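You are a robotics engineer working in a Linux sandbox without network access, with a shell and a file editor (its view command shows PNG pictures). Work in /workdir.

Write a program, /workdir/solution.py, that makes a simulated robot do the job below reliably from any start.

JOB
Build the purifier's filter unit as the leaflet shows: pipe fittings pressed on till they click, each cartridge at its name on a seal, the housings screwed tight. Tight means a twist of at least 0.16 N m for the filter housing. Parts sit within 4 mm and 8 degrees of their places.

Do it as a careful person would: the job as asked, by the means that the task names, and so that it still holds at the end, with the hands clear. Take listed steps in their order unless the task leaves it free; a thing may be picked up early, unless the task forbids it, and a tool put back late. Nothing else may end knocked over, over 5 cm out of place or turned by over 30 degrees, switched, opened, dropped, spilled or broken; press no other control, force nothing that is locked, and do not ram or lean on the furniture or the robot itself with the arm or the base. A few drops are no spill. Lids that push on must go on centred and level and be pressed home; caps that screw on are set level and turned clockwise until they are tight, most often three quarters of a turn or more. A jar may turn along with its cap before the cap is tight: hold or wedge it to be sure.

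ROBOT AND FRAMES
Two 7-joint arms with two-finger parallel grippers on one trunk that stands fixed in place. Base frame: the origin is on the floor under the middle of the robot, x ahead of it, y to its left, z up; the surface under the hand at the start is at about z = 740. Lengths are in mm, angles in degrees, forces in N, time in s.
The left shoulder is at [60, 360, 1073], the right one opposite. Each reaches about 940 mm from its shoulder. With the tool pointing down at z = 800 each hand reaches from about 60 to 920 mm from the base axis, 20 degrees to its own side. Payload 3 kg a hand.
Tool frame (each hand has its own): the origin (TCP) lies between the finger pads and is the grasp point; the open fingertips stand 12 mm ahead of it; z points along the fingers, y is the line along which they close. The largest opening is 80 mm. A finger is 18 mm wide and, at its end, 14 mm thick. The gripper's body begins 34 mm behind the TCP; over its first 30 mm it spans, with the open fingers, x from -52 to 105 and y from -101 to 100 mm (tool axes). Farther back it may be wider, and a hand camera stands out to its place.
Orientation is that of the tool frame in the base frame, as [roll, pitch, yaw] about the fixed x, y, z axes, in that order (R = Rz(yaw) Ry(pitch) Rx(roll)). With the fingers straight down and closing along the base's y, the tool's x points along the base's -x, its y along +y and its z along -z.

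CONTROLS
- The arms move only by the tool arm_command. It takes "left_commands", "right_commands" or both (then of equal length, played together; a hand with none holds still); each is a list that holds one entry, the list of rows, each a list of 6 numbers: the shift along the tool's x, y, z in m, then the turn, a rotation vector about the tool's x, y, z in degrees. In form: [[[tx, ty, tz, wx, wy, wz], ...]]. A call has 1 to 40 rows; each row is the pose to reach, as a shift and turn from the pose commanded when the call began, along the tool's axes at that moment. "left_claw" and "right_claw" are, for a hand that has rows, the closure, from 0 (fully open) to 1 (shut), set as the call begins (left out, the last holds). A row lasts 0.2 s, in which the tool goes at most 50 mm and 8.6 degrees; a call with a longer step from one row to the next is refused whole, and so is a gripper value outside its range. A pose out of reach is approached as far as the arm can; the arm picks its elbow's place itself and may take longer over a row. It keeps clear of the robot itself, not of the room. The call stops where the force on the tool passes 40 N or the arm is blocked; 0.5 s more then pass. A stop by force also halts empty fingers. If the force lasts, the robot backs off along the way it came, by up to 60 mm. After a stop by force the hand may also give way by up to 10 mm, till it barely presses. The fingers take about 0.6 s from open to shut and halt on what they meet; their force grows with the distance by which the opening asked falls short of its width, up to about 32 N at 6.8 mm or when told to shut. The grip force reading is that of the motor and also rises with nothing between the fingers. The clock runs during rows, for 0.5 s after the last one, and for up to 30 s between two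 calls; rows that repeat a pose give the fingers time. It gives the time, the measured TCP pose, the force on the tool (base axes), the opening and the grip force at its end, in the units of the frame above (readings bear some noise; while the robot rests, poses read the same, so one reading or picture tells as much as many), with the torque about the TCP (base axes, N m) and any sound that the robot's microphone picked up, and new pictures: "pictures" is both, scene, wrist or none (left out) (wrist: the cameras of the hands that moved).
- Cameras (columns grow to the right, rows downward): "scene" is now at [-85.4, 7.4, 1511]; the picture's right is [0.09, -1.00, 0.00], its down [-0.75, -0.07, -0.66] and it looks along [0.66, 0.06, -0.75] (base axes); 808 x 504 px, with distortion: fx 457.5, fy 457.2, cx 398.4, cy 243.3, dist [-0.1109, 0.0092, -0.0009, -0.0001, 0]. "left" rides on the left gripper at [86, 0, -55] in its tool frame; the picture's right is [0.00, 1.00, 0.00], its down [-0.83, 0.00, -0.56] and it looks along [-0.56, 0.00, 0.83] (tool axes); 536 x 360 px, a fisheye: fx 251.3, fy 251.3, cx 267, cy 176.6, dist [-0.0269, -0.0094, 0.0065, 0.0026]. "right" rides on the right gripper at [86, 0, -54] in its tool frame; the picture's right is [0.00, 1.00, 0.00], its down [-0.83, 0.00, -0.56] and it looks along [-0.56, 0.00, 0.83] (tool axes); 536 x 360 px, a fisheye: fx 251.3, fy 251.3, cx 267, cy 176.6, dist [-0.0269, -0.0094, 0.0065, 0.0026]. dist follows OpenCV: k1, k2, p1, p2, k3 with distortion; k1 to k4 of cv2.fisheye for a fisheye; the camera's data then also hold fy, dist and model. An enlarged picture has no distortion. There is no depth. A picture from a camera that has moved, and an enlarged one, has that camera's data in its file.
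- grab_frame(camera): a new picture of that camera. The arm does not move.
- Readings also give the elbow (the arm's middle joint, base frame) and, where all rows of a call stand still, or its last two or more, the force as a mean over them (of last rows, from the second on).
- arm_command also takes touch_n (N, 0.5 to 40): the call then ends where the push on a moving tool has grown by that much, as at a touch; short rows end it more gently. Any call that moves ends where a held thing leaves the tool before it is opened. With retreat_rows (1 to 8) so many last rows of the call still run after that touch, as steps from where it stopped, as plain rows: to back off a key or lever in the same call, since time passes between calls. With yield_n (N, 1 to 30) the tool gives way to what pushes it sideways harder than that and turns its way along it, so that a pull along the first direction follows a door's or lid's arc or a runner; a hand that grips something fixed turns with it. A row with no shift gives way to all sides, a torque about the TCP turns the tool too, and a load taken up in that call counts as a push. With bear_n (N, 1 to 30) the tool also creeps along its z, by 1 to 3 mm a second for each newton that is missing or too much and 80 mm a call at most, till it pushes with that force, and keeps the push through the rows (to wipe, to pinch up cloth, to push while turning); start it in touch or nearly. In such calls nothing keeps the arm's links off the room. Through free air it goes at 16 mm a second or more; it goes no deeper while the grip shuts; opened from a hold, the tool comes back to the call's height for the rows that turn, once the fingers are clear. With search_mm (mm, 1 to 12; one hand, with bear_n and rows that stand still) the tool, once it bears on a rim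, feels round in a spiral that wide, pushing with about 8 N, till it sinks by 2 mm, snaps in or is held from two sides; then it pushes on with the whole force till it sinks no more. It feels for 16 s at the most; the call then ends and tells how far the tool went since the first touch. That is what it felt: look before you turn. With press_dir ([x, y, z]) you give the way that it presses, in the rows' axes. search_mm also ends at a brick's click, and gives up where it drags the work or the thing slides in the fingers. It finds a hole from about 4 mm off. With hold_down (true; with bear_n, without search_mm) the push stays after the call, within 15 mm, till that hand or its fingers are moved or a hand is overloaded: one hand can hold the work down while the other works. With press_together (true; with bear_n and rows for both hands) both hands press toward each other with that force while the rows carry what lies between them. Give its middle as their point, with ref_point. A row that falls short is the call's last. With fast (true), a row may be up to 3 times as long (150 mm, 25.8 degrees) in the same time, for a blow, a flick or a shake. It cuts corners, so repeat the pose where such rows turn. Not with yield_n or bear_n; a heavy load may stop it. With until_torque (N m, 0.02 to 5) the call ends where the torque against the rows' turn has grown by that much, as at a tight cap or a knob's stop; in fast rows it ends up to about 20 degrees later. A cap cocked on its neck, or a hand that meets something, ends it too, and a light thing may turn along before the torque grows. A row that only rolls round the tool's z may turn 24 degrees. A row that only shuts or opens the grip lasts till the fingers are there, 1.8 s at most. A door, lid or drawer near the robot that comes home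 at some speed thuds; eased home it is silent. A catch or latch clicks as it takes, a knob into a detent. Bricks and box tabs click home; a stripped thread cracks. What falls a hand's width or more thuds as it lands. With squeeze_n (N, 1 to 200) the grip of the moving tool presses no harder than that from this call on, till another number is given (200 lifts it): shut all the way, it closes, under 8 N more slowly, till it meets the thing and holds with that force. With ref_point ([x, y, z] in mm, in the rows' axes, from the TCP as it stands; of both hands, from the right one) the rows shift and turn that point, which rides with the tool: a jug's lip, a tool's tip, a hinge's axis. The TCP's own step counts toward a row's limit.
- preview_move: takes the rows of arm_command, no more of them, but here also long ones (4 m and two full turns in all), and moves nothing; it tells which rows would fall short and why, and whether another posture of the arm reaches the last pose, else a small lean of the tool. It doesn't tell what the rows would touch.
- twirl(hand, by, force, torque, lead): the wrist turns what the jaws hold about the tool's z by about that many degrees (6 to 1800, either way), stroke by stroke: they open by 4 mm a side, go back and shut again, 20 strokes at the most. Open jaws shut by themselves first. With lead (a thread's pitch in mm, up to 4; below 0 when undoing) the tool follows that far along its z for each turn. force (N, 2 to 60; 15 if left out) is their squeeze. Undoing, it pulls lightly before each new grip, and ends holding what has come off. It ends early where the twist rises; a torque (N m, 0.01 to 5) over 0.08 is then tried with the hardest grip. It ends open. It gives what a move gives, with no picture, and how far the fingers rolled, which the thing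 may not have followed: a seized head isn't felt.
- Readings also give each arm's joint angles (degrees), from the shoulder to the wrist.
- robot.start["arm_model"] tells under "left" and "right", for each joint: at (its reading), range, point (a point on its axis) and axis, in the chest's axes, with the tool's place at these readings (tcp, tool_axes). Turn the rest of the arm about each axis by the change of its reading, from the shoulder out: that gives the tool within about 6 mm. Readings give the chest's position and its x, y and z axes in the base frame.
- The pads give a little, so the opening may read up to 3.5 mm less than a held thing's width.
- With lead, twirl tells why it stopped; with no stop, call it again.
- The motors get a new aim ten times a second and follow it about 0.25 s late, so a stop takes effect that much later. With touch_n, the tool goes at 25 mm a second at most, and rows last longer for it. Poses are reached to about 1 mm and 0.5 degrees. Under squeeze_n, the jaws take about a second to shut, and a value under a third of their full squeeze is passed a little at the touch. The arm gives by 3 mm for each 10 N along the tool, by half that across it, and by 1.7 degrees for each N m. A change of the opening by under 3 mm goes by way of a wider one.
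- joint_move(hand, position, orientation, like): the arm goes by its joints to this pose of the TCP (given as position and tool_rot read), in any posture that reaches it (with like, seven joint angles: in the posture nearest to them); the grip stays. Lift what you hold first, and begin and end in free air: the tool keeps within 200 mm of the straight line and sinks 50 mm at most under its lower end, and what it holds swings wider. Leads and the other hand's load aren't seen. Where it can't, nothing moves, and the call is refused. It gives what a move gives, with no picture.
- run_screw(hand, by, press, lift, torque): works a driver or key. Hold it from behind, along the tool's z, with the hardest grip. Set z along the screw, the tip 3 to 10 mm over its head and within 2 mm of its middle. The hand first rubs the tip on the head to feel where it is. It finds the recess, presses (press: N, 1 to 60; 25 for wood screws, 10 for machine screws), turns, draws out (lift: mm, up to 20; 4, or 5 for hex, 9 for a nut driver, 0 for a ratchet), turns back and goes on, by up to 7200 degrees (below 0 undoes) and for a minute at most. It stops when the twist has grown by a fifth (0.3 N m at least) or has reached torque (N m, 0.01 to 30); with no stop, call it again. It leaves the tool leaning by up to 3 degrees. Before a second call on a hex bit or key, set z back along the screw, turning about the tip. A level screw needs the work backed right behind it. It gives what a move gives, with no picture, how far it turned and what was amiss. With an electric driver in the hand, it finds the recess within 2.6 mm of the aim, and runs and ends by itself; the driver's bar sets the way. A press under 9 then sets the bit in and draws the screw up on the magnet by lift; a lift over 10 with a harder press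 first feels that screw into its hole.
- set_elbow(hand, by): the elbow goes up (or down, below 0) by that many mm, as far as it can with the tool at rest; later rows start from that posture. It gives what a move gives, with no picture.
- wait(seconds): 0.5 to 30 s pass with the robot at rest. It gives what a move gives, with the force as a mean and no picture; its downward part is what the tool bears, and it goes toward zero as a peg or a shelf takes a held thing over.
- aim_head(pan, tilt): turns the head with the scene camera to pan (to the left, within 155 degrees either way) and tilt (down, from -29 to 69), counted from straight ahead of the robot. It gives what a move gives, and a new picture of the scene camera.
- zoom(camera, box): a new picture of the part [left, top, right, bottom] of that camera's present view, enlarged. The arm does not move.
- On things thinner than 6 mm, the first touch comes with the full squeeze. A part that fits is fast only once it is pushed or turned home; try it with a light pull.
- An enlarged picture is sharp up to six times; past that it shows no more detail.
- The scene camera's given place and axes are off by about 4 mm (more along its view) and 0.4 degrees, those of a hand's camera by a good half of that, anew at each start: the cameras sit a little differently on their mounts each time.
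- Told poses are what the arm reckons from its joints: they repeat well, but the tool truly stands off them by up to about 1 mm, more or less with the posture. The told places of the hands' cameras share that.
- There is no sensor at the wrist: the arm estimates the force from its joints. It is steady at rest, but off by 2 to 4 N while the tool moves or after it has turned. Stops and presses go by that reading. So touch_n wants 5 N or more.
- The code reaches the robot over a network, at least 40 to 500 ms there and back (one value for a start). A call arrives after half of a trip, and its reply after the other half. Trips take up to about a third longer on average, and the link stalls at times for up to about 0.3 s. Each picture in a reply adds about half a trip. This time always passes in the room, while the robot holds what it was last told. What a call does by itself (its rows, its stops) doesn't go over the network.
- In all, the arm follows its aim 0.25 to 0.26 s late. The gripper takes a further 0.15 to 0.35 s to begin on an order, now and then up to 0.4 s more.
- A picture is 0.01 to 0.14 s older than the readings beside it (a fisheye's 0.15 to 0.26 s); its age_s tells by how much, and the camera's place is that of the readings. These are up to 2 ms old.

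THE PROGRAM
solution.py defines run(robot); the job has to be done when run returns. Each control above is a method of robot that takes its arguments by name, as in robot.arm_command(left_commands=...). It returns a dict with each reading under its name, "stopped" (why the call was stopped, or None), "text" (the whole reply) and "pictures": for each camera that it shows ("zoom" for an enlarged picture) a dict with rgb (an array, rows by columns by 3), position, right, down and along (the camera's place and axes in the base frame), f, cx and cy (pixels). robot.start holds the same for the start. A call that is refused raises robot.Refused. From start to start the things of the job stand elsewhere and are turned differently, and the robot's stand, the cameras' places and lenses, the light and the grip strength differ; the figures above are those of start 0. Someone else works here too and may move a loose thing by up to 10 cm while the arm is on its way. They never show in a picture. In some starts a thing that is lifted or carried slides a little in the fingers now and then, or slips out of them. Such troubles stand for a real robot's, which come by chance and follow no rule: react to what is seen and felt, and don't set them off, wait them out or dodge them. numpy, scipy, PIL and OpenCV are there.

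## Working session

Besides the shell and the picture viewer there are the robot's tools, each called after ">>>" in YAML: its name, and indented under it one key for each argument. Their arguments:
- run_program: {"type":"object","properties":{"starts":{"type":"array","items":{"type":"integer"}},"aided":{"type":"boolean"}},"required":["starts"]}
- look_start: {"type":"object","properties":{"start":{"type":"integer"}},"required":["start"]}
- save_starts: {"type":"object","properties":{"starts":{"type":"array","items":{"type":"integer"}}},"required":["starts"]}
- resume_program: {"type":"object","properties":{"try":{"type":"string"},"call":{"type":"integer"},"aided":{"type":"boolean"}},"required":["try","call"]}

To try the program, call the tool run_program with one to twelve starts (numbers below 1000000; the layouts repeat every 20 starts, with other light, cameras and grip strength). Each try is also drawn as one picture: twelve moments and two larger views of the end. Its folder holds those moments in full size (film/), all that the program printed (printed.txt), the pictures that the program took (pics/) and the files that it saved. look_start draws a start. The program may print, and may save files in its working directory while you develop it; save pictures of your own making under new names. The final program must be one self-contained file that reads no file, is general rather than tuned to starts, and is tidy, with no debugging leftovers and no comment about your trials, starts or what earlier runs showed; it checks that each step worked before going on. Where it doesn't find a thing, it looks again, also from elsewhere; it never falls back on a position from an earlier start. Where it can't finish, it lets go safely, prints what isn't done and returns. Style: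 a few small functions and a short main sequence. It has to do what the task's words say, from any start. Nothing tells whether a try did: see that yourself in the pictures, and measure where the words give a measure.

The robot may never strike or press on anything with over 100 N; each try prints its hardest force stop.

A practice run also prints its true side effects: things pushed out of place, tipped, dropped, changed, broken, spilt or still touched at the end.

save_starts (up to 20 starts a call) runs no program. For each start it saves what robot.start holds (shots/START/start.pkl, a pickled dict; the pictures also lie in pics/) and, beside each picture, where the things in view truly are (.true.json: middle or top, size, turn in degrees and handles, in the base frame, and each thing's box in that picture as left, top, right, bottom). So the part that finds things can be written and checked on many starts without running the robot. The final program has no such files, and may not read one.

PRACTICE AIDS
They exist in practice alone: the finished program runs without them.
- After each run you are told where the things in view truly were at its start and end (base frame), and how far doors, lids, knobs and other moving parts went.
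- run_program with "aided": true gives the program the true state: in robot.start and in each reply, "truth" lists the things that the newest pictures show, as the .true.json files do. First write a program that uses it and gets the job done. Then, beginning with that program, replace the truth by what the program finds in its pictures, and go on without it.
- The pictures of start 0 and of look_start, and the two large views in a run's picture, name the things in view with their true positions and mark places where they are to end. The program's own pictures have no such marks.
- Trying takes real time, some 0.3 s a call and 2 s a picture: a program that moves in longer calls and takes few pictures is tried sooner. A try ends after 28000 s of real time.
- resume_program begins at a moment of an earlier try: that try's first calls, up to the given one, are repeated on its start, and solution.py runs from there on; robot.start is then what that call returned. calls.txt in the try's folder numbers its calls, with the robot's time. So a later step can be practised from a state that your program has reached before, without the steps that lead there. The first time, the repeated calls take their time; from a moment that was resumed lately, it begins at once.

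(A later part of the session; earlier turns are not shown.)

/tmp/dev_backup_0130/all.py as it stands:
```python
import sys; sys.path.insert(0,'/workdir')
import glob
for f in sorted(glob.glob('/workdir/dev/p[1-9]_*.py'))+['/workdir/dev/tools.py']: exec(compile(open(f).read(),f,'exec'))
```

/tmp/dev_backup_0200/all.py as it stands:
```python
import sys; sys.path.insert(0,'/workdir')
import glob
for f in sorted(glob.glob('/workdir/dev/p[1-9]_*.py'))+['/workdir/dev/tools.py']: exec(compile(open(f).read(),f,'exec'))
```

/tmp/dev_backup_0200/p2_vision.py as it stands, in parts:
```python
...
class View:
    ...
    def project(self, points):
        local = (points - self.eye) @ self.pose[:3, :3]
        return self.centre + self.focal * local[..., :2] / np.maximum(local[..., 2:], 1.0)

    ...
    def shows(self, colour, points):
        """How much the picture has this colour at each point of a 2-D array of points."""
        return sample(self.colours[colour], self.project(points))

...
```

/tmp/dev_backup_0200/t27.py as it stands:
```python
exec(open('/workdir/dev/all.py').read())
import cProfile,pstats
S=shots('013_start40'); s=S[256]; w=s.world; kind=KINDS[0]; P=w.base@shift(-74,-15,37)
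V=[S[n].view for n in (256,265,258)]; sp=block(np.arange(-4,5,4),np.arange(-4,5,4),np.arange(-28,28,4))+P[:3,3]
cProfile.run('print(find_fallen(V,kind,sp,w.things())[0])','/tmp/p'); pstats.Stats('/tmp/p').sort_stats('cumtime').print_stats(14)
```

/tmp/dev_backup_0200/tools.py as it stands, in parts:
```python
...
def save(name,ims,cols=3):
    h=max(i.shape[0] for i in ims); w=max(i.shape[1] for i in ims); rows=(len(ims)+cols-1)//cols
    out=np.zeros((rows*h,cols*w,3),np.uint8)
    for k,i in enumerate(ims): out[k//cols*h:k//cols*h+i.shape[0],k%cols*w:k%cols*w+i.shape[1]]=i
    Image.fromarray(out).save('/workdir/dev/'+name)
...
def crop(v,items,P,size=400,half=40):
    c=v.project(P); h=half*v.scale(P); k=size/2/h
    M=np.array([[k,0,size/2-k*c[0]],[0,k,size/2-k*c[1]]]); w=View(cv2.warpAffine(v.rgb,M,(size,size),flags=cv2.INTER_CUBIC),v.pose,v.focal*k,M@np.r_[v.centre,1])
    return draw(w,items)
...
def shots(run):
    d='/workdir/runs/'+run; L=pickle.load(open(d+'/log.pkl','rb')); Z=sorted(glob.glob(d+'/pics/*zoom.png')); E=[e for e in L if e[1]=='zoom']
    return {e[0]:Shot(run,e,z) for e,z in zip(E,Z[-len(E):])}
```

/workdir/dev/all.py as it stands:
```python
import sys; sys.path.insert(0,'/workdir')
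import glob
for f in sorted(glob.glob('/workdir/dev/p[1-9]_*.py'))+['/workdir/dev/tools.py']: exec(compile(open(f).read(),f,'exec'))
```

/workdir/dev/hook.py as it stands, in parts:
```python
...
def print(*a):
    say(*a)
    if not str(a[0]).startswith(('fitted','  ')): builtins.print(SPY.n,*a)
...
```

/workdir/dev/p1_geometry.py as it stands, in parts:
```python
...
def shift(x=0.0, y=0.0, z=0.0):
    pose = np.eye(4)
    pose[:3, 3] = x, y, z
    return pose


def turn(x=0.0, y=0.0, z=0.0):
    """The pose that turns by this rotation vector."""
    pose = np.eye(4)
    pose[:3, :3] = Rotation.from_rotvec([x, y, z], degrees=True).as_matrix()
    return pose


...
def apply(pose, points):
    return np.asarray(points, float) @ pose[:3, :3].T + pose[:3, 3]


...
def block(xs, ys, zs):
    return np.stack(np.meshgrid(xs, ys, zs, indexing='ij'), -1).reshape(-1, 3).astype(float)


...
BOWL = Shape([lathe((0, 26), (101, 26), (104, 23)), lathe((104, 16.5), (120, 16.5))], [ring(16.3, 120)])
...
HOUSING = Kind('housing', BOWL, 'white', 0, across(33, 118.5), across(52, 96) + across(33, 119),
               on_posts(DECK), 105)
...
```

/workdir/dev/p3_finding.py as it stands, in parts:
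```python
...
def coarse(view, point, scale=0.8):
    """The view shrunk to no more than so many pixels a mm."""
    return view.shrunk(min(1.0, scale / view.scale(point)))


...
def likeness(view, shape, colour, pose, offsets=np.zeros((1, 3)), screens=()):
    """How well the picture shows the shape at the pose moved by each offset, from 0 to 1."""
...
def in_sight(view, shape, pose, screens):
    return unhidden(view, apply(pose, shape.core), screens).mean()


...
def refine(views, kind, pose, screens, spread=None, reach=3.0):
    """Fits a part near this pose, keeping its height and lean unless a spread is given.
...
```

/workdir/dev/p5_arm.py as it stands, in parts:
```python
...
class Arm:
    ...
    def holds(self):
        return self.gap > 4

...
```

```bash
cd /workdir && cat dev/p1_geometry.py; cat dev/tools.py; cat dev/t27.py
```

```text
"""Builds the purifier's filter unit in the leaflet's order.

Lengths are in mm, angles in degrees, and poses are 4 x 4 matrices. Parts are found by matching
their outlines in pictures; grasps are chosen against a model of the hand and all known things.
"""
import re
from dataclasses import dataclass, replace
from functools import cache, cached_property
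from itertools import product

import cv2
import numpy as np
from scipy import ndimage
from scipy.spatial import ConvexHull, cKDTree
from scipy.spatial.transform import Rotation

TABLE = 740.0


# ---------------------------------------------------------------- poses

def shift(x=0.0, y=0.0, z=0.0):
    pose = np.eye(4)
    pose[:3, 3] = x, y, z
    return pose


def turn(x=0.0, y=0.0, z=0.0):
    """The pose that turns by this rotation vector."""
    pose = np.eye(4)
    pose[:3, :3] = Rotation.from_rotvec([x, y, z], degrees=True).as_matrix()
    return pose


def raised(pose, height):
    """The pose moved straight up or down to this height."""
    return shift(z=height - pose[2, 3]) @ pose


def inverse(pose):
    return np.linalg.inv(pose)


def apply(pose, points):
    return np.asarray(points, float) @ pose[:3, :3].T + pose[:3, 3]


def rotvec(pose):
    return Rotation.from_matrix(pose[:3, :3]).as_rotvec(degrees=True)


def bearing(vector):
    return np.degrees(np.arctan2(vector[1], vector[0]))


def wrap(angle):
    return (angle + 180) % 360 - 180


def apart(a, b):
    """Level distance between two poses."""
    return np.hypot(*(a[:2, 3] - b[:2, 3]))


def standing(pose):
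    """The pose set upright on the table."""
    return shift(pose[0, 3], pose[1, 3], TABLE) @ turn(z=bearing(pose[:, 0]))


def pointing_down(yaw=0.0, tilt=0.0):
    """Tool orientation with the fingers down; a positive tilt lowers the camera's side."""
    return turn(z=yaw) @ turn(y=180 - tilt)


# ---------------------------------------------------------------- shapes

def ring(radius, z=0.0, x=0.0, y=0.0, count=24):
    angle = np.arange(count) * 2 * np.pi / count
    return np.c_[x + radius * np.cos(angle), y + radius * np.sin(angle), np.full(count, z)]


def lathe(*profile, x=0.0, y=0.0):
    """A convex solid of revolution from (height, radius) pairs."""
    return np.vstack([ring(radius, z, x, y) for z, radius in profile])


def block(xs, ys, zs):
    return np.stack(np.meshgrid(xs, ys, zs, indexing='ij'), -1).reshape(-1, 3).astype(float)


def rectangle(x0, x1, y0, y1, z):
    return np.array([[x0, y0, z], [x1, y0, z], [x1, y1, z], [x0, y1, z]], float)


class Shape:
    """A union of convex solids, with flat marks whose edges show from their upper side."""

    def __init__(self, solids, marks=()):
        self.solids, self.marks = list(solids), list(marks)
        self.faces = [np.unique(ConvexHull(s).equations.round(4), axis=0) for s in self.solids]
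        self.corners = np.vstack(self.solids)
        self.low, self.high = self.corners.min(0), self.corners.max(0)
        self.centre, self.top = (self.low + self.high) / 2, self.high[2]
        self.radius = np.linalg.norm(self.corners - self.centre, axis=1).max()

    def depth(self, points):
        """How far each point lies inside the shape; below zero outside."""
        return np.max([-(points @ faces[:, :3].T + faces[:, 3]).max(1) for faces in self.faces], 0)

    def grid(self, spacing):
        counts = np.ceil((self.high - self.low) / spacing).astype(int) + 1
        return block(*map(np.linspace, self.low, self.high, counts))

    @cached_property
    def core(self):
        """A few points well inside, where the picture must show the thing's colour."""
        points = self.grid(self.radius / 12)
        depth = self.depth(points)
        points = points[depth > min(3, depth.max() - 0.01)]
        return np.random.default_rng(0).permutation(points)[:60]

    @cached_property
    def skin(self):
        """Points on and just under the surface, for telling how near other things come."""
        spacing = np.clip(self.radius / 8, 4, 12)
        points = self.grid(spacing)
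        depth = self.depth(points)
        return np.vstack([points[(depth > -1) & (depth < spacing)], self.corners[::3]])

    def hides(self, eye, points):
        """Which points lie behind a solid as seen from the eye (all in the shape's frame)."""
        rays, hidden = points - eye, np.zeros(len(points), bool)
        miss = np.linalg.norm(np.cross(rays, self.centre - eye), axis=1)
        near = miss < self.radius * np.linalg.norm(rays, axis=1)
        for faces in self.faces if near.any() else ():
            height = faces[:, :3] @ eye + faces[:, 3] + 0.3
            slope = rays[near] @ faces[:, :3].T
            meet = -height / np.where(abs(slope) < 1e-9, 1e-9, slope)
            enter = np.where(slope < 0, meet, 0).max(1)
            hidden[near] |= enter < np.where(slope >= 0, meet, 1).min(1)
        return hidden


def corners(shape, pose):
    return apply(pose, shape.corners)


def lowest(shape, pose):
    return corners(shape, pose)[:, 2].min()


def resting(shape, attitude):
    """The shape in this attitude, with its middle over the origin and its lowest point at zero."""
    middle = apply(attitude, shape.centre)
    return shift(-middle[0], -middle[1], -lowest(shape, attitude)) @ attitude


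def socket(x=0.0):
    return lathe((0, 8.5), (14, 8.5), (16.5, 6), x=x)


def link_shape():
    bend = [apply(shift(8, 0, 20) @ turn(y=-a), ring(6, x=8)) for a in (0, 30, 60, 90)]
    path = [ring(6, 14, x=16)] + bend
    path += [section * [-1, 1, 1] for section in path[::-1]]
    return Shape([socket(-16), socket(16)] + [np.vstack(pair) for pair in zip(path, path[1:])])


def elbow_shape():
    along_x = shift(z=27) @ turn(y=90)
    return Shape([socket(), lathe((14, 6.5), (29.8, 6.5), (32.6, 3.7)),
                  apply(along_x, lathe((0, 5.8), (13.8, 5.8))),
                  apply(along_x, lathe((13, 5), (15.8, 5)))])


@cache
def finger_shape(gap):
    """Both fingers at this opening, in the tool frame."""
    half = gap / 2
    tip = block((-10, 10), (half, half + 14), (-8, 12))
    shank = np.vstack([block((-10, 10), (half + 4, half + 15), (-6,)),
                       block((-12, 12), (half + 12, half + 28), (-34,))])
    return Shape([tip, shank, tip * [1, -1, 1], shank * [1, -1, 1]])


PALM = Shape([np.vstack([block((-23, 23), (-100, 100), (-35,)), block((-30, 30), (-104, 104), (-50, -150))])])
HAND = Shape(PALM.solids + [block((-53, -20), (-45, 45), (-87, -46)),
                            block((20, 107), (-18, 18), (-102, -47)),
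                            lathe((-260, 78), (-175, 78), (-112, 47))])
PAD_CORNER = np.array([10.0, 8.0, -7.6])
DECK, BOSS_TOP, POST_TOP, PIN_TOP = 28.0, 40.0, 68.0, 39.0
POSTS, POST_ROW = (-111, -37, 37, 111), 24.0
PINS, PIN_ROW = (-132, -90, -58, -16, 16, 37, 58, 90, 132), -42.0
LABEL_ROW, THREAD = -18.0, 8.0

BASE = Shape(
    [np.vstack([block((-155, 155), (-60, 60), (0, DECK - 2)),
                block((-153, 153), (-58, 58), (DECK,))])]
    + [lathe((DECK, 22), (BOSS_TOP - 1, 22), (BOSS_TOP, 21), x=x, y=POST_ROW) for x in POSTS]
    + [lathe((BOSS_TOP, 6), (POST_TOP - 1, 6), (POST_TOP, 5), x=x, y=POST_ROW) for x in POSTS]
    + [lathe((DECK, 4.2), (PIN_TOP - 1, 4.2), (PIN_TOP, 3.2), x=x, y=PIN_ROW) for x in PINS],
    [rectangle(x - 31, x + 31, LABEL_ROW - 9, LABEL_ROW + 9, DECK + 0.6) for x in POSTS]
    + [ring(9.5, DECK + 0.6, x, PIN_ROW) for x in PINS]
    + [ring(22, BOSS_TOP - 1, x, POST_ROW) for x in POSTS])

LEAFLET = Shape([apply(turn(y=28), block((0, 14), (-210, 210), (0, 297)))],
                [apply(turn(y=-62), rectangle(12.5, 79, -190, -11, 0))])
CARTRIDGE = Shape([lathe((0, 17), (1, 18), (71, 18), (72, 17))])
ELBOW = elbow_shape()
RESTRICTOR = Shape([socket(), lathe((14, 7), (47.7, 7), (50, 5)), lathe((49, 5.3), (51.6, 5.3))])
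WASHER = Shape([lathe((0, 13), (1, 14), (9, 14), (10, 13))])
BOWL = Shape([lathe((0, 26), (101, 26), (104, 23)), lathe((104, 16.5), (120, 16.5))], [ring(16.3, 120)])


@dataclass(eq=False)
class Grip:
    """A pose in a part's frame and the part's width there; the tool stays so far short of it."""
    pose: np.ndarray
    width: float
    short: float = 0.0


@dataclass(eq=False)
class Kind:
    """A kind of part. Its period is the turn after which it looks the same, 0 for round ones.

    The first grip is the firm one; the others serve to fetch a part from a cramped place, and
    the holds to stand it up after a fall. The fingertips have to stay above the ledge.
    """
    name: str
    shape: Shape
    colour: str
    period: int
    grips: list
    holds: list
    seats: list
    ledge: float = 0.0
    reversible: bool = False


def across(width, height, shortfalls=(0,), place=np.eye(4)):
    return [Grip(shift(z=height) @ place, width, short) for short in shortfalls]


def on_pins(*places, yaw=0):
    return [shift(x, PIN_ROW, DECK) @ turn(z=yaw) for x in places]


def on_posts(height, places=POSTS):
    return [shift(x, POST_ROW, height) for x in places]


ELBOW_GRIPS = across(13, 27, (0, 7.2)) + across(22.3, 27, (0, 7.2), shift(4.6) @ turn(z=90))
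FITTINGS = [
    Kind('link pipe', link_shape(), 'white', 180, across(12, 28, (0, 7.2)),
         across(12, 28) + across(49, 15, place=turn(z=90)), on_pins(-74, 0, 74), 16.5),
    Kind('orange elbow', ELBOW, 'orange', 360, ELBOW_GRIPS, ELBOW_GRIPS[::2], on_pins(-132, yaw=-90), 16.5),
    Kind('blue elbow', ELBOW, 'blue', 360, ELBOW_GRIPS, ELBOW_GRIPS[::2], on_pins(132, yaw=-90), 16.5),
    Kind('restrictor', RESTRICTOR, 'red', 0, across(14, 42, (0, 9)), across(14, 41), on_pins(37)),
]
SEAL = Kind('seal', WASHER, 'red', 0, across(28, 13.5), across(28, 5), on_posts(BOSS_TOP), reversible=True)
CARTRIDGES = [
    Kind(name + ' cartridge', CARTRIDGE, colour, 0, across(36, 63, (0, 9)), across(36, 57) + across(36, 15),
         on_posts(BOSS_TOP + 10, [x]), reversible=True)
    for name, colour, x in zip(('sediment', 'carbon', 'membrane', 'mineral'),
                               ('white', 'black', 'blue', 'green'), POSTS)]
HOUSING = Kind('housing', BOWL, 'white', 0, across(33, 118.5), across(52, 96) + across(33, 119),
               on_posts(DECK), 105)
KINDS = FITTINGS + [SEAL] + CARTRIDGES + [HOUSING]
BOSS = Kind('base', Shape([lathe((DECK, 22), (BOSS_TOP, 22))]), 'white', 360, across(44, 41.5), [], [], DECK)
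import json, pickle, glob, sys, time
from PIL import Image
def loadpic(p):
    p=p.replace('.png','')
    d=json.load(open(p+'.json')); d={k:(np.array(v) if isinstance(v,list) else v) for k,v in d.items()}
    d['rgb']=np.array(Image.open(p+'.png').convert('RGB')); return d
def draw(view,items,zoom=1,img=None):
    im=np.clip(view.rgb*255,0,255).astype(np.uint8) if img is None else img
    if img is None: im=cv2.resize(im,None,fx=zoom,fy=zoom,interpolation=cv2.INTER_CUBIC)
    for it in items:
        shape,pose=it[:2]
        pts,n=outline(view,shape,pose,1.0)
        for u,v in (view.project(pts)+0.5)*zoom-0.5:
            cv2.circle(im,(int(round(u)),int(round(v))),int(view.scale(pts[0])>3),(0,255,255),-1)
        if len(it)>2 and len(pts):
            u,v=view.project(pts).mean(0)*zoom; cv2.putText(im,it[2],(int(u)+10,int(v)),0,0.4,(255,255,0),1)
    return im
def save(name,ims,cols=3):
    h=max(i.shape[0] for i in ims); w=max(i.shape[1] for i in ims); rows=(len(ims)+cols-1)//cols
    out=np.zeros((rows*h,cols*w,3),np.uint8)
    for k,i in enumerate(ims): out[k//cols*h:k//cols*h+i.shape[0],k%cols*w:k%cols*w+i.shape[1]]=i
    Image.fromarray(out).save('/workdir/dev/'+name)
def toolpose(r,h):
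    P=shift(*r[h+'_position']); P[:3,:3]=Rotation.from_euler('xyz',r[h+'_tool_rot'],degrees=True).as_matrix(); return P
np.set_printoptions(precision=2,suppress=True,linewidth=150)
def classes(v):
    m=v.colours; col={'red':(255,0,0),'orange':(255,160,0),'blue':(0,80,255),'green':(0,255,0),'black':(160,0,200),'white':(255,255,255),'wood':(70,50,30)}
    return np.clip(sum(m[k][...,None]*np.array(c) for k,c in col.items()),0,255).astype(np.uint8)
def rgb8(v): return (np.clip(v.rgb,0,1)*255).astype(np.uint8)
def survey_views(d):
    Z=sorted(glob.glob(d+'/pics/*zoom.png')); T,log=pickle.load(open(d+'/log.pkl','rb')); log=dict(log)
    V=[(View.of(loadpic(Z[0])),[])]
    for k,h in enumerate(('left','right')):
        tp=toolpose(log['open '+h],h); v=View.of(loadpic(Z[3+k])); e=mount_error(v.seen_from(tp),80)
        v.pose[:3,3]+=tp[:3,:3]@e; V.append((v,[(finger_shape(80),tp),(PALM,tp)]))
    return T,V
def mounts(s):
    d=f'/workdir/runs/006_start{s}'; Z=sorted(glob.glob(d+'/pics/*zoom.png')); T,log=pickle.load(open(d+'/log.pkl','rb')); log=dict(log); out={}
    for k,h in enumerate(('left','right')):
        v=View.of(loadpic(Z[3+k])).seen_from(toolpose(log['open '+h],h)); out[h]=shift(*(mount_error(v,80)@v.pose[:3,:3]))
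    return T,out
def crop(v,items,P,size=400,half=40):
    c=v.project(P); h=half*v.scale(P); k=size/2/h
    M=np.array([[k,0,size/2-k*c[0]],[0,k,size/2-k*c[1]]]); w=View(cv2.warpAffine(v.rgb,M,(size,size),flags=cv2.INTER_CUBIC),v.pose,v.focal*k,M@np.r_[v.centre,1])
    return draw(w,items)
K={k.name.split()[0]:k for k in KINDS}

def wgain(picture):
    rgb = picture['rgb'].astype(np.float32) / 255
    hue, saturation, value = cv2.split(cv2.cvtColor(cv2.blur(rgb, (5, 5)), cv2.COLOR_RGB2HSV))
    wood = (abs(hue - 31) < 13) & (abs(saturation - 0.5) < 0.19) & (value > 0.15)
    return WOOD / np.median(rgb[wood], 0) if wood.any() else np.float32(1)
View.of=staticmethod(lambda p,e=np.eye(4),gain=None: View(p['rgb'].astype(np.float32)/255*(wgain(p) if gain is None else gain),camera_pose(p)@e,p['f'],(p['cx'],p['cy'])))
View.seen_from=lambda s,f: s.placed(inverse(f)@s.pose)
KN={k.name:k for k in KINDS+[BOSS]}
class Shot:
    def __init__(s,run,entry,path):
        s.n,_,s.kw,s.reply,st=entry; s.path=path; s.st=st; s.cam=s.kw['camera']; s.truth=s.reply.get('truth',[]); s.where=st['where']
        w=s.world=World(); w.base,w.leaflet=st['base'],st['leaflet']; w.parts=[Part(KN[k],p,seat) for k,p,seat in st['parts']]
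        s.screens=[]; s.load=None
        if s.cam=='scene': s.err,s.gain=st['head']
        else:
            s.tool,s.gap,ld,s.err,s.gain=st['arms'][s.cam]; s.hand=[(finger_shape(round(s.gap)),s.tool),(PALM,s.tool)]; s.screens=list(s.hand)
            if ld: s.load=Part(KN[ld[0]],ld[1]); s.screens.append((s.load.kind.shape,s.tool@ld[1])); w.carried=s.load.kind
    @cached_property
    def view(s):
        v=View.of(loadpic(s.path),np.eye(4),s.gain)
        if s.cam=='scene': return v.placed(s.err@v.pose)
        if abs(s.err[0,3])<20: s.err=shift(*{'left':(83.57,-.14,-54.3),'right':(84.5,1.5,-53.2)}[s.cam])@turn(-26.8,-26.78,87.16)
        return v.placed(s.tool@s.err)
    def true(s,name,near=None):
        c=[t for t in s.truth if name.split()[0] in t['name']]
        if not c: return None
        t=c[0] if near is None else min(c,key=lambda t:np.hypot(*(near[:2,3]-t['centre'][:2])))
        return shift(*t['centre'][:2],t['foot_top_z'][0])@turn(z=t['yaw'])
    def show(s,items=None,size=536):
        im=rgb8(s.view).copy()
        for sh,P in (items if items is not None else s.world.things()+s.screens[2:]):
            others=[t for t in s.world.things()+s.screens if t[0] is not sh or apart(t[1],P)>12]
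            for u,v in s.view.project(outline(s.view,sh,P,1.5,others)[0]): cv2.circle(im,(round(u),round(v)),0,(0,255,255),-1); im[min(round(v)+1,len(im)-1),round(u)%im.shape[1]]=(0,255,255)
        cv2.putText(im,str(s.n),(5,20),0,.7,(255,255,0),2); return im
def shots(run):
    d='/workdir/runs/'+run; L=pickle.load(open(d+'/log.pkl','rb')); Z=sorted(glob.glob(d+'/pics/*zoom.png')); E=[e for e in L if e[1]=='zoom']
    return {e[0]:Shot(run,e,z) for e,z in zip(E,Z[-len(E):])}
exec(open('/workdir/dev/all.py').read())
S=shots(sys.argv[1]); ims=[]
for n in map(int,sys.argv[2:]):
    s=S[n]; w=s.world; v=s.view
    if s.cam=='scene': w.find_base(v)
    print(n,s.cam,v.rgb.shape,s.where)
    for p in w.loose():
        o=w.things(p)+s.screens; sight=in_sight(v,p.kind.shape,p.pose,o)
        if sight>0.3:
            a=refine([v],p.kind,p.pose,o); b=find_standing(v,p.kind,table_grid(p.middle,15,2.5),o,1)
            core=apply(p.pose,p.kind.shape.core)
            print('  ',p.kind.name[:9],p.middle.round(),'sight %.2f'%sight,'%.2f'%a[0],[round(x[0],2) for x in b],'colour %.2f'%v.shows(p.kind.colour,core[None]).mean())
    ims.append(s.show())
save('a.png',ims,2)
```

```bash
cd /workdir && export OMP_NUM_THREADS=1 OPENBLAS_NUM_THREADS=1; cat > dev/t28.py <<'E'
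exec(open('/workdir/dev/all.py').read())
S=shots('015_start20'); ims=[]
c=np.array([603,388,767.])
for n,s in S.items():
    if n<521 or n>671: continue
    v=s.view
    if not v.holds(v.project(c[None]),-20)[0]: continue
    t=[t for t in s.truth if 'housing' in t['name'] and abs(t['centre'][1]-388)<30]
    best=(0,None)
    for yaw in range(0,360,6):
        P=shift(*c)@turn(z=yaw)@turn(x=90)@shift(*-BOWL.centre)
        sc=likeness(coarse(v,c),BOWL,'white',P,block([-4,0,4],[-4,0,4],[0]),s.screens).max()
        if sc>best[0]: best=(sc,P)
    if best[1] is None: continue
    r=refine([v],HOUSING,best[1],s.screens,[5,5,5,8,8,10],6)
    print(n,s.cam,s.where[-2:],t and t[0]['centre'],'%.2f'%best[0],'%.2f'%r[0],apply(r[1],BOWL.centre).round(),'colour %.2f'%v.shows('white',apply(r[1],BOWL.core)[None]).mean(),'sight %.2f'%in_sight(v,BOWL,r[1],s.screens))
    ims.append(crop(v,[(BOWL,r[1])],c,380,110))
save('a.png',ims[:12],4)
E
python3 dev/t28.py
```

```text
524 scene ['sweep', 'overview'] [603.0, 388.0, 767.0] 0.42 0.46 [606. 385. 767.] colour 1.00 sight 1.00
526 right ['sweep', 'look'] [603.0, 388.0, 767.0] 0.24 0.08 [603. 389. 768.] colour 1.00 sight 0.98
529 right ['sweep', 'look'] [603.0, 388.0, 767.0] 0.30 0.34 [605. 388. 765.] colour 0.99 sight 1.00
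538 right ['sweep', 'look'] [603.0, 388.0, 767.0] 0.28 0.21 [605. 388. 768.] colour 0.99 sight 0.98
543 left ['sweep', 'look'] [603.0, 388.0, 767.0] 0.44 0.50 [602. 391. 767.] colour 1.00 sight 1.00
549 right ['sweep', 'look'] [603.0, 388.0, 767.0] 0.41 0.45 [606. 388. 766.] colour 1.00 sight 0.93
555 left ['circle', 'look'] [603.0, 388.0, 767.0] 0.35 0.18 [602. 388. 767.] colour 0.47 sight 0.43
573 left ['circle', 'look'] [603.0, 388.0, 767.0] 0.42 0.59 [604. 387. 766.] colour 0.92 sight 0.92
575 left ['circle', 'look'] [603.0, 388.0, 767.0] 0.33 0.40 [602. 389. 768.] colour 1.00 sight 0.97
578 left ['circle', 'look'] [603.0, 388.0, 767.0] 0.42 0.53 [606. 389. 767.] colour 1.00 sight 1.00
609 scene ['sweep', 'overview'] [603.0, 388.0, 767.0] 0.42 0.46 [606. 385. 766.] colour 1.00 sight 1.00
611 right ['sweep', 'look'] [603.0, 388.0, 767.0] 0.25 0.11 [604. 388. 766.] colour 1.00 sight 1.00
613 right ['sweep', 'look'] [603.0, 388.0, 767.0] 0.35 0.36 [606. 388. 766.] colour 0.99 sight 1.00
622 right ['sweep', 'look'] [603.0, 388.0, 767.0] 0.28 0.28 [606. 389. 766.] colour 0.99 sight 1.00
626 left ['sweep', 'look'] [603.0, 388.0, 767.0] 0.45 0.50 [603. 390. 767.] colour 1.00 sight 1.00
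632 right ['sweep', 'look'] [603.0, 388.0, 767.0] 0.39 0.42 [606. 388. 766.] colour 0.99 sight 0.93
638 left ['circle', 'look'] [603.0, 388.0, 767.0] 0.36 0.22 [602. 388. 766.] colour 0.77 sight 0.77
641 left ['circle', 'look'] [603.0, 388.0, 767.0] 0.52 0.52 [605. 387. 769.] colour 0.53 sight 0.53
```

View /workdir/dev/a.png

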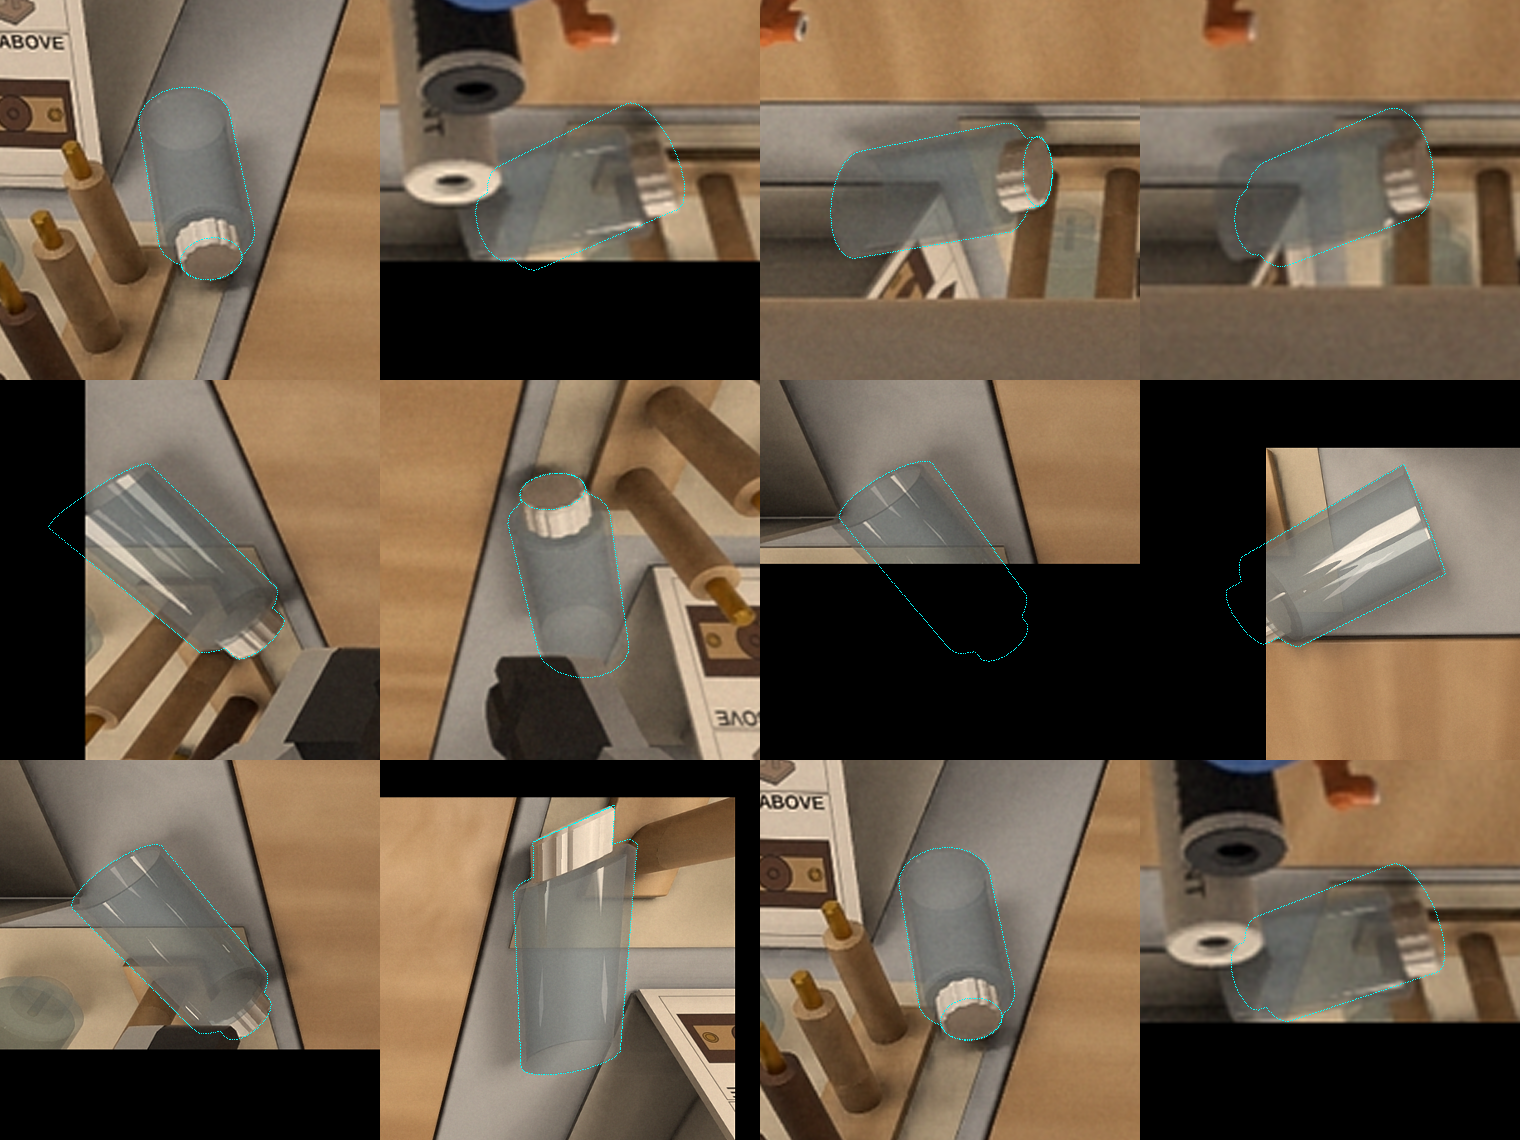

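```bash
cd /workdir && cat dev/p6_planning.py
```

```text
# ---------------------------------------------------------------- choosing grasps and ways

TILTS = (0, 15, -15, 30, -30, 40, -40, 50, -50)
FINGER_ROOM, MARGIN, BLOCKED = 12, 4, 100
FOREARM = Shape([lathe((-65, 35), (-35, 68), (35, 68), (65, 35))])


@dataclass
class Stance:
    """A tool pose for gripping a part, with its cost and the loose parts that are in its way."""
    cost: float = np.inf
    tool: np.ndarray = None
    blockers: list = ()


@dataclass
class Plan:
    """How one arm takes a part to a goal."""
    cost: float = np.inf
    arm: Arm = None
    part: Part = None
    grip: Grip = None
    goal: np.ndarray = None
    blockers: list = ()


def upright_grips(kind, grips, tilts):
    """Groups of grips on an upright part, from each side that it allows, each group with its cost."""
    yaws = range(0, 360, 180 if kind.period else 15)
    for grip, tilt in product(grips, tilts):
        tips = 12 * np.cos(np.radians(tilt)) + 9 * np.sin(np.radians(abs(tilt)))
        place = raised(grip.pose, max(grip.pose[2, 3], kind.ledge + tips + 1.5))
        poses = [place @ pointing_down(yaw, tilt) @ shift(z=-grip.short) for yaw in yaws]
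        yield abs(tilt) + 35 * grips.index(grip), [Grip(pose, grip.width) for pose in poses]


def holds_on(part):
    """Yields the cost, a level frame and the width for each way of closing on a fallen part.

    The kind's own holds come first; any grip around the middle serves to get it out of a corner.
    """
    kind = part.kind
    for hold, offset in product(kind.holds, range(0, 360, 20)):
        place = part.pose @ hold.pose
        line = place[:3, 1] if kind.period else np.cross(place[:3, 2], [0, 0, 1])
        frame = shift(*place[:3, 3]) @ turn(z=bearing(line) - 90 + offset)
        along = abs(frame[:3, 1] @ place[:3, :3]).clip(0, 1)
        skew = np.degrees(np.arccos(along[1]) if kind.period else np.arcsin(along[2]))
        if skew < 28:
            yield 20 * round(skew / 7), frame, hold.width
    for offset, aside in product(range(0, 360, 15), (0, -7, 7)):
        frame = shift(*part.middle) @ turn(z=bearing(part.pose[:, 2]) + offset)
        span = apply(inverse(frame) @ part.pose, kind.shape.corners)[:, 1]
        if np.ptp(span) < 73:
            cost = 300 + 5 * abs(aside) + 30 * (offset % 90 > 0)
            yield cost, frame @ shift(aside, (span.min() + span.max()) / 2), np.ptp(span)


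def fallen_grips(part):
    """Groups of grips on a fallen part, with the fingers closing level, each group with its cost."""
    floor, groups = lowest(part.kind.shape, part.pose) + 1.5, {}
    for (cost, frame, width), tilt, lift in product(holds_on(part), (0, -20, 20, -35, -50), (0, 5, 10, 16)):
        tool = frame @ pointing_down(0, tilt)
        tool = shift(z=lift + max(0, floor - lowest(finger_shape(0), tool))) @ tool
        if tool[2, 3] - frame[2, 3] < 11 + min(width, part.kind.shape.high[1] * 2) / 6:
            key = cost + abs(tilt) / 4 + 5 * lift, tilt, cost < 300 and width
            groups.setdefault(key, []).append(Grip(inverse(part.pose) @ tool, width))
    return [(key[0], groups[key]) for key in sorted(groups)]


def landings(kind, grip):
    """The best two ways to leave a held part on the floor at the origin, with their costs.

    It is to stand upright, or nearly so; failing that it is laid flat, to be gripped anew.
    """
    options = []
    for tilt in range(-70, 71):
        pose = resting(kind.shape, pointing_down(0, tilt) @ inverse(grip.pose))
        tool, lean = pose @ grip.pose, leaning(kind, pose)
        drop = max(0, 0.5 - lowest(finger_shape(0), tool), MARGIN + 2 - lowest(HAND, tool))
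        if drop < 10 and (lean < 20 or abs(lean - 90) < 30):
            cost = 3 * lean if lean < 20 else 150 + 2 * apply(pose, kind.shape.centre)[2]
            options.append((cost + 4 * drop + abs(tilt) / 4, tilt, shift(z=drop) @ pose))
    options.sort(key=lambda option: option[0])
    others = [option for option in options if abs(option[1]) < abs(options[0][1]) - 10]
    return [(cost, pose) for cost, _, pose in options[:1] + others[:1]]


def onto(seat, kind):
    """The goals at which a part sits on this seat, whatever the grip."""
    return lambda grip: [(0, seat @ turn(z=yaw)) for yaw in range(0, 360, kind.period or 15)]


def onto_table(spots, kind):
    """The goals on these spots of the table that a given grip allows."""
    return lambda grip: [(cost, spot @ turn(z=yaw) @ pose) for cost, pose in landings(kind, grip)
                         for spot in spots for yaw in range(0, 360, 30)]


def hover_height(world, tool, hanging=12):
    """The height from which the hand, and what hangs so far below it, pass over every part."""
    tops = [corners(part.kind.shape, part.pose)[:, 2].max() for part in world.parts]
    return max(tops + [TABLE + BOWL.top]) + 18 + max(hanging, tool[2, 3] - lowest(HAND, tool))


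def limbs(arm, tool, gap):
    """The shapes and poses of the fingers, the hand and the forearm."""
    wrist = arm.wrist(tool)
    inward = (arm.shoulder - wrist) / arm.stretch(tool)
    return [(finger_shape(round(gap)), shift(z=MARGIN) @ tool), (HAND, tool)] + [
        (FOREARM, shift(*(wrist + inward * along))) for along in (0, 90, 180)]


def room(bodies, shape, pose):
    """How far a thing stays from the nearest of these bodies."""
    return -max(overlap(shape, pose, *body) for body in bodies)


def rate(world, arm, part, pose, grip, margin=MARGIN):
    """The stance that grips the part at this pose; it costs more near things and limits.

    After setbacks the costs are shuffled, so that other ways get their turn.
    """
    tool = pose @ grip.pose
    hover = raised(tool, hover_height(world, tool, tool[2, 3] - lowest(part.kind.shape, pose)))
    if not (arm.reaches(tool, margin) and arm.reaches(hover, margin)):
        return Stance()
    bodies = limbs(arm, tool, grip.width + FINGER_ROOM)
    bodies += [(finger_shape(round(grip.width) - 4), bodies[0][1])] if margin <= 0 else []
    rooms = [room(bodies, *thing) for thing in world.things(part, *world.loose())]
    if min(rooms + [lowest(*body) - TABLE for body in bodies[:2]]) < margin:
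        return Stance()
    others = [other for other in world.loose() if other is not part]
    rooms = [room(bodies, other.kind.shape, other.pose) for other in others] + rooms
    blockers = [other for other, left in zip(others, rooms) if left < margin]
    hand = np.vstack([apply(place, shape.skin[::4]) for shape, place in bodies[:2]])
    strange = np.clip(1 - (hand[:, 2] - TABLE) / 150, 0, 1) * ~world.clear[world.cell(hand)]
    screens = [(other.kind.shape, other.pose) for other in world.parts
               if other not in [part] + blockers and 30 < apart(other.pose, pose) < 130]
    view = View(np.empty((400, 400)), shift(z=25) @ tool @ arm.eye, 200, (200, 200))
    cost = (BLOCKED * len(blockers) + 1.5 * (18 - np.clip(min(rooms), MARGIN, 18))
            + 600 * strange.mean() + 50 * (1 - in_sight(view, part.kind.shape, pose, screens))
            + 4 * (arm.twist(tool) / 100) ** 2 + np.interp(arm.stretch(tool), [660, 705, 725], [0, 10, 110]))
    return Stance(cost + 25 * world.setbacks * world.dice.random(), tool, blockers)


def cheapest(options, default):
    return min(options, key=lambda option: option.cost, default=default)


def best_goal(world, arm, part, grip, goals):
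    """The cheapest stance that leaves the part at one of the (cost, pose) goals."""
    best = Stance()
    for cost, pose in goals:
        stance = rate(world, arm, part, pose, grip) if cost < best.cost else Stance()
        best = cheapest([best, replace(stance, cost=stance.cost + cost)], best)
    return best


def plan_move(world, arms, part, grips, goals):
    """Ways for one arm to take the part by one of the grips to one of the goals for that grip."""
    plans, margin = [], 0 if part.astray else MARGIN
    for (extra, group), arm in product(grips, arms):
        limit = cheapest(plans, Plan()).cost + 20 - extra
        if limit < 20 or room([(HAND, group[0].pose)], part.kind.shape, np.eye(4)) < 3:
            continue
        picks = [(rate(world, arm, part, part.pose, grip, margin), grip) for grip in group]
        for pick, grip in sorted(picks, key=lambda entry: entry[0].cost)[:1 if len(group) > 4 else 2]:
            place = best_goal(world, arm, part, grip, goals(grip)) if pick.cost < limit else Stance()
            if place.cost < np.inf:
                cost = pick.cost + place.cost + extra + 0.03 * apart(pick.tool, place.tool)
                goal = place.tool @ inverse(grip.pose)
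                plans.append(Plan(cost, arm, part, grip, goal, pick.blockers + place.blockers))
    return plans


def free_spots(world, arms, part, avoid=()):
    """A few places on bare table that both arms reach, as far as can be from all other things."""
    space = 10 * ndimage.distance_transform_edt(world.clear.reshape(world.side, -1)).ravel()
    for shape, pose in world.things(part) + list(avoid):
        away = cKDTree(apply(pose, shape.skin)[:, :2]).query(world.spots[:, :2])[0]
        space = np.minimum(space, away + (25 if shape.top < 40 else 0))
    far = np.max([np.hypot(*(world.spots - arm.shoulder)[:, :2].T) for arm in arms], 0)
    merit = np.minimum(space, 140) - 0.5 * np.maximum(far - 690, 0)
    merit[(space < part.kind.shape.high[0] + 42) | (world.spots[:, 0] < 320)] = -np.inf
    poses = []
    while len(poses) < 3 and merit.max() > -np.inf:
        best = world.spots[merit.argmax()]
        poses.append(shift(*best))
        merit[np.linalg.norm(world.spots - best, axis=1) < 90] = -np.inf
    return poses


def passing_height(world, arm, tool, skyline):
    """How high the tool has to be here: an empty hand stays high, a part just clears things."""
    def bodies(pose):
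        load = [(arm.load.kind.shape, pose @ arm.load.pose)] if arm.load else []
        return limbs(arm, pose, arm.gap if load else 80) + load

    height = hover_height(world, tool)
    if arm.load:
        points = np.vstack([apply(pose, shape.skin) for shape, pose in bodies(tool)])
        height = tool[2, 3] + 18 + (skyline[world.cell(points)] - points[:, 2]).max()
    while (world.leaflet is not None and height < 1200
           and room(bodies(raised(tool, height)), LEAFLET, world.leaflet) < 8):
        height += 20
    return height


def route(world, arm, goal):
    """Waypoints up, across and to over the goal; the corners are given twice, to keep them sharp."""
    skyline = world.skyline()
    start, end = (raised(pose, max(pose[2, 3], passing_height(world, arm, pose, skyline)))
                  for pose in (arm.pose, goal))
    poses = [start] + arm.path(start, end, 30)
    heights = [max(pose[2, 3], passing_height(world, arm, pose, skyline)) for pose in poses]
    poses = list(map(raised, poses, ndimage.maximum_filter1d(heights, 3)))
    return poses[:1] + poses + poses[-1:] + [end]
```

```bash
cd /workdir && for s in 101 104 108 20; do echo == $s; grep -E "pop|FORGET|setback|GUESS|end;" runs/015_start$s/dev.txt | cut -c1-200 | head -24; done; grep -h "seat " runs/015_start*/dev.txt | awk '{print $NF}' | sort -n | head -5
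```

```text
== 101
[135 244s] setback: stopped in row 13 (right hand): the held thing left the tool; the commanded pose is now the measured one
[145 270s]   GUESS orange elbow 0.72 [ 309. -133.  750.] lean 99 None
[231 443s]   FORGET blue elbow [778. -83. 756.]
[231 443s] setback: the fingers missed the part
[297 559s] setback: stopped in row 15 (right hand): the held thing left the tool; the commanded pose is now the measured one
[311 594s]   GUESS restrictor 0.82 [584. -51. 751.] lean 94 None
[809 1407s] end; real 1966 cpu 99
== 104
[206 418s] setback: the way down is blocked
[229 475s]   GUESS blue elbow 0.81 [ 413. -235.  752.] lean 97 None
[574 1167s] setback: stopped in row 10 (left hand): the held thing left the tool; the commanded pose is now the measured one
[583 1198s]   GUESS housing 0.65 [762. 305. 804.] lean 35 ('err', array([0.6, 1. , 0.1]), 35)
[822 1681s] end; real 2397 cpu 98
== 108
[684 1257s] end; real 1769 cpu 48
== 20
[175 361s] setback: things stand otherwise than planned
[206 425s] setback: things stand otherwise than planned
[427 853s] setback: stopped in row 8 (left hand): the held thing left the tool; the commanded pose is now the measured one
[521 1026s] setback: stopped in row 7 (left hand): the held thing left the tool; the commanded pose is now the measured one
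[558 1166s]   GUESS housing 0.22 [740. 383. 792.] lean 89 ('err', array([136.7,  -4.7,  25.2]), 90)
[565 1190s]   GUESS housing 0.02 [649. -71. 791.] lean 130 ('err', array([129.1,  38.3,  -8.8]), 0)
[571 1210s]   GUESS housing 0.18 [848. 273. 869.] lean 124 ('err', array([ 244.9, -115.4,  101.6]), 90)
[578 1236s]   GUESS housing 0.17 [677. 360. 781.] lean 117 ('err', array([ 73.5, -28.3,  14. ]), 90)
[586 1261s]   GUESS housing 0.1 [649.  91. 776.] lean 104 ('err', array([128.8, 200.3, -24. ]), 0)
[593 1290s]   GUESS housing 0.06 [648.  93. 778.] lean 82 ('err', array([127.7, 202.1, -22.2]), 0)
[600 1317s]   GUESS housing 0.28 [842. 174. 771.] lean 90 ('err', array([ 238.9, -214.2,    3.8]), 90)
[607 1342s]   GUESS housing 0.22 [1039. -206.  769.] lean 92 ('err', array([201.1,  89.8, -31.1]), 0)
[607 1342s] setback: not found: housing
[641 1491s]   GUESS housing 0.2 [744. 383. 792.] lean 90 ('err', array([140.5,  -4.7,  25.5]), 90)
[649 1519s]   GUESS housing 0.03 [647. -77. 776.] lean 105 ('err', array([126.7,  32. , -24.2]), 0)
[656 1549s]   GUESS housing 0.09 [642.  34. 778.] lean 109 ('err', array([122.2, 142.9, -21.6]), 0)
[664 1580s]   GUESS housing 0.12 [648.  91. 776.] lean 105 ('err', array([127.9, 199.8, -24.4]), 0)
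[671 1607s]   GUESS housing 0.3 [836. 172. 771.] lean 93 ('err', array([ 233.5, -215.9,    3.8]), 90)
[671 1607s] setback: not found: housing
[709 1753s]   GUESS housing 0.21 [762. 384. 792.] lean 90 ('err', array([159.3,  -4.3,  24.8]), 90)
[717 1779s]   GUESS housing 0.03 [649. -74. 780.] lean 110 ('err', array([129.2,  34.6, -19.6]), 0)
[723 1805s]   GUESS housing 0.07 [644.  34. 778.] lean 111 ('err', array([123.9, 142.8, -22. ]), 0)
[731 1840s]   GUESS housing 0.27 [630. 366. 769.] lean 89 ('err', array([ 27.4, -22.3,   2.3]), 90)
[739 1869s]   GUESS housing 0.08 [648.  93. 775.] lean 81 ('err', array([128.4, 202.5, -24.6]), 0)
0.72
0.73
0.73
0.74
0.74
```

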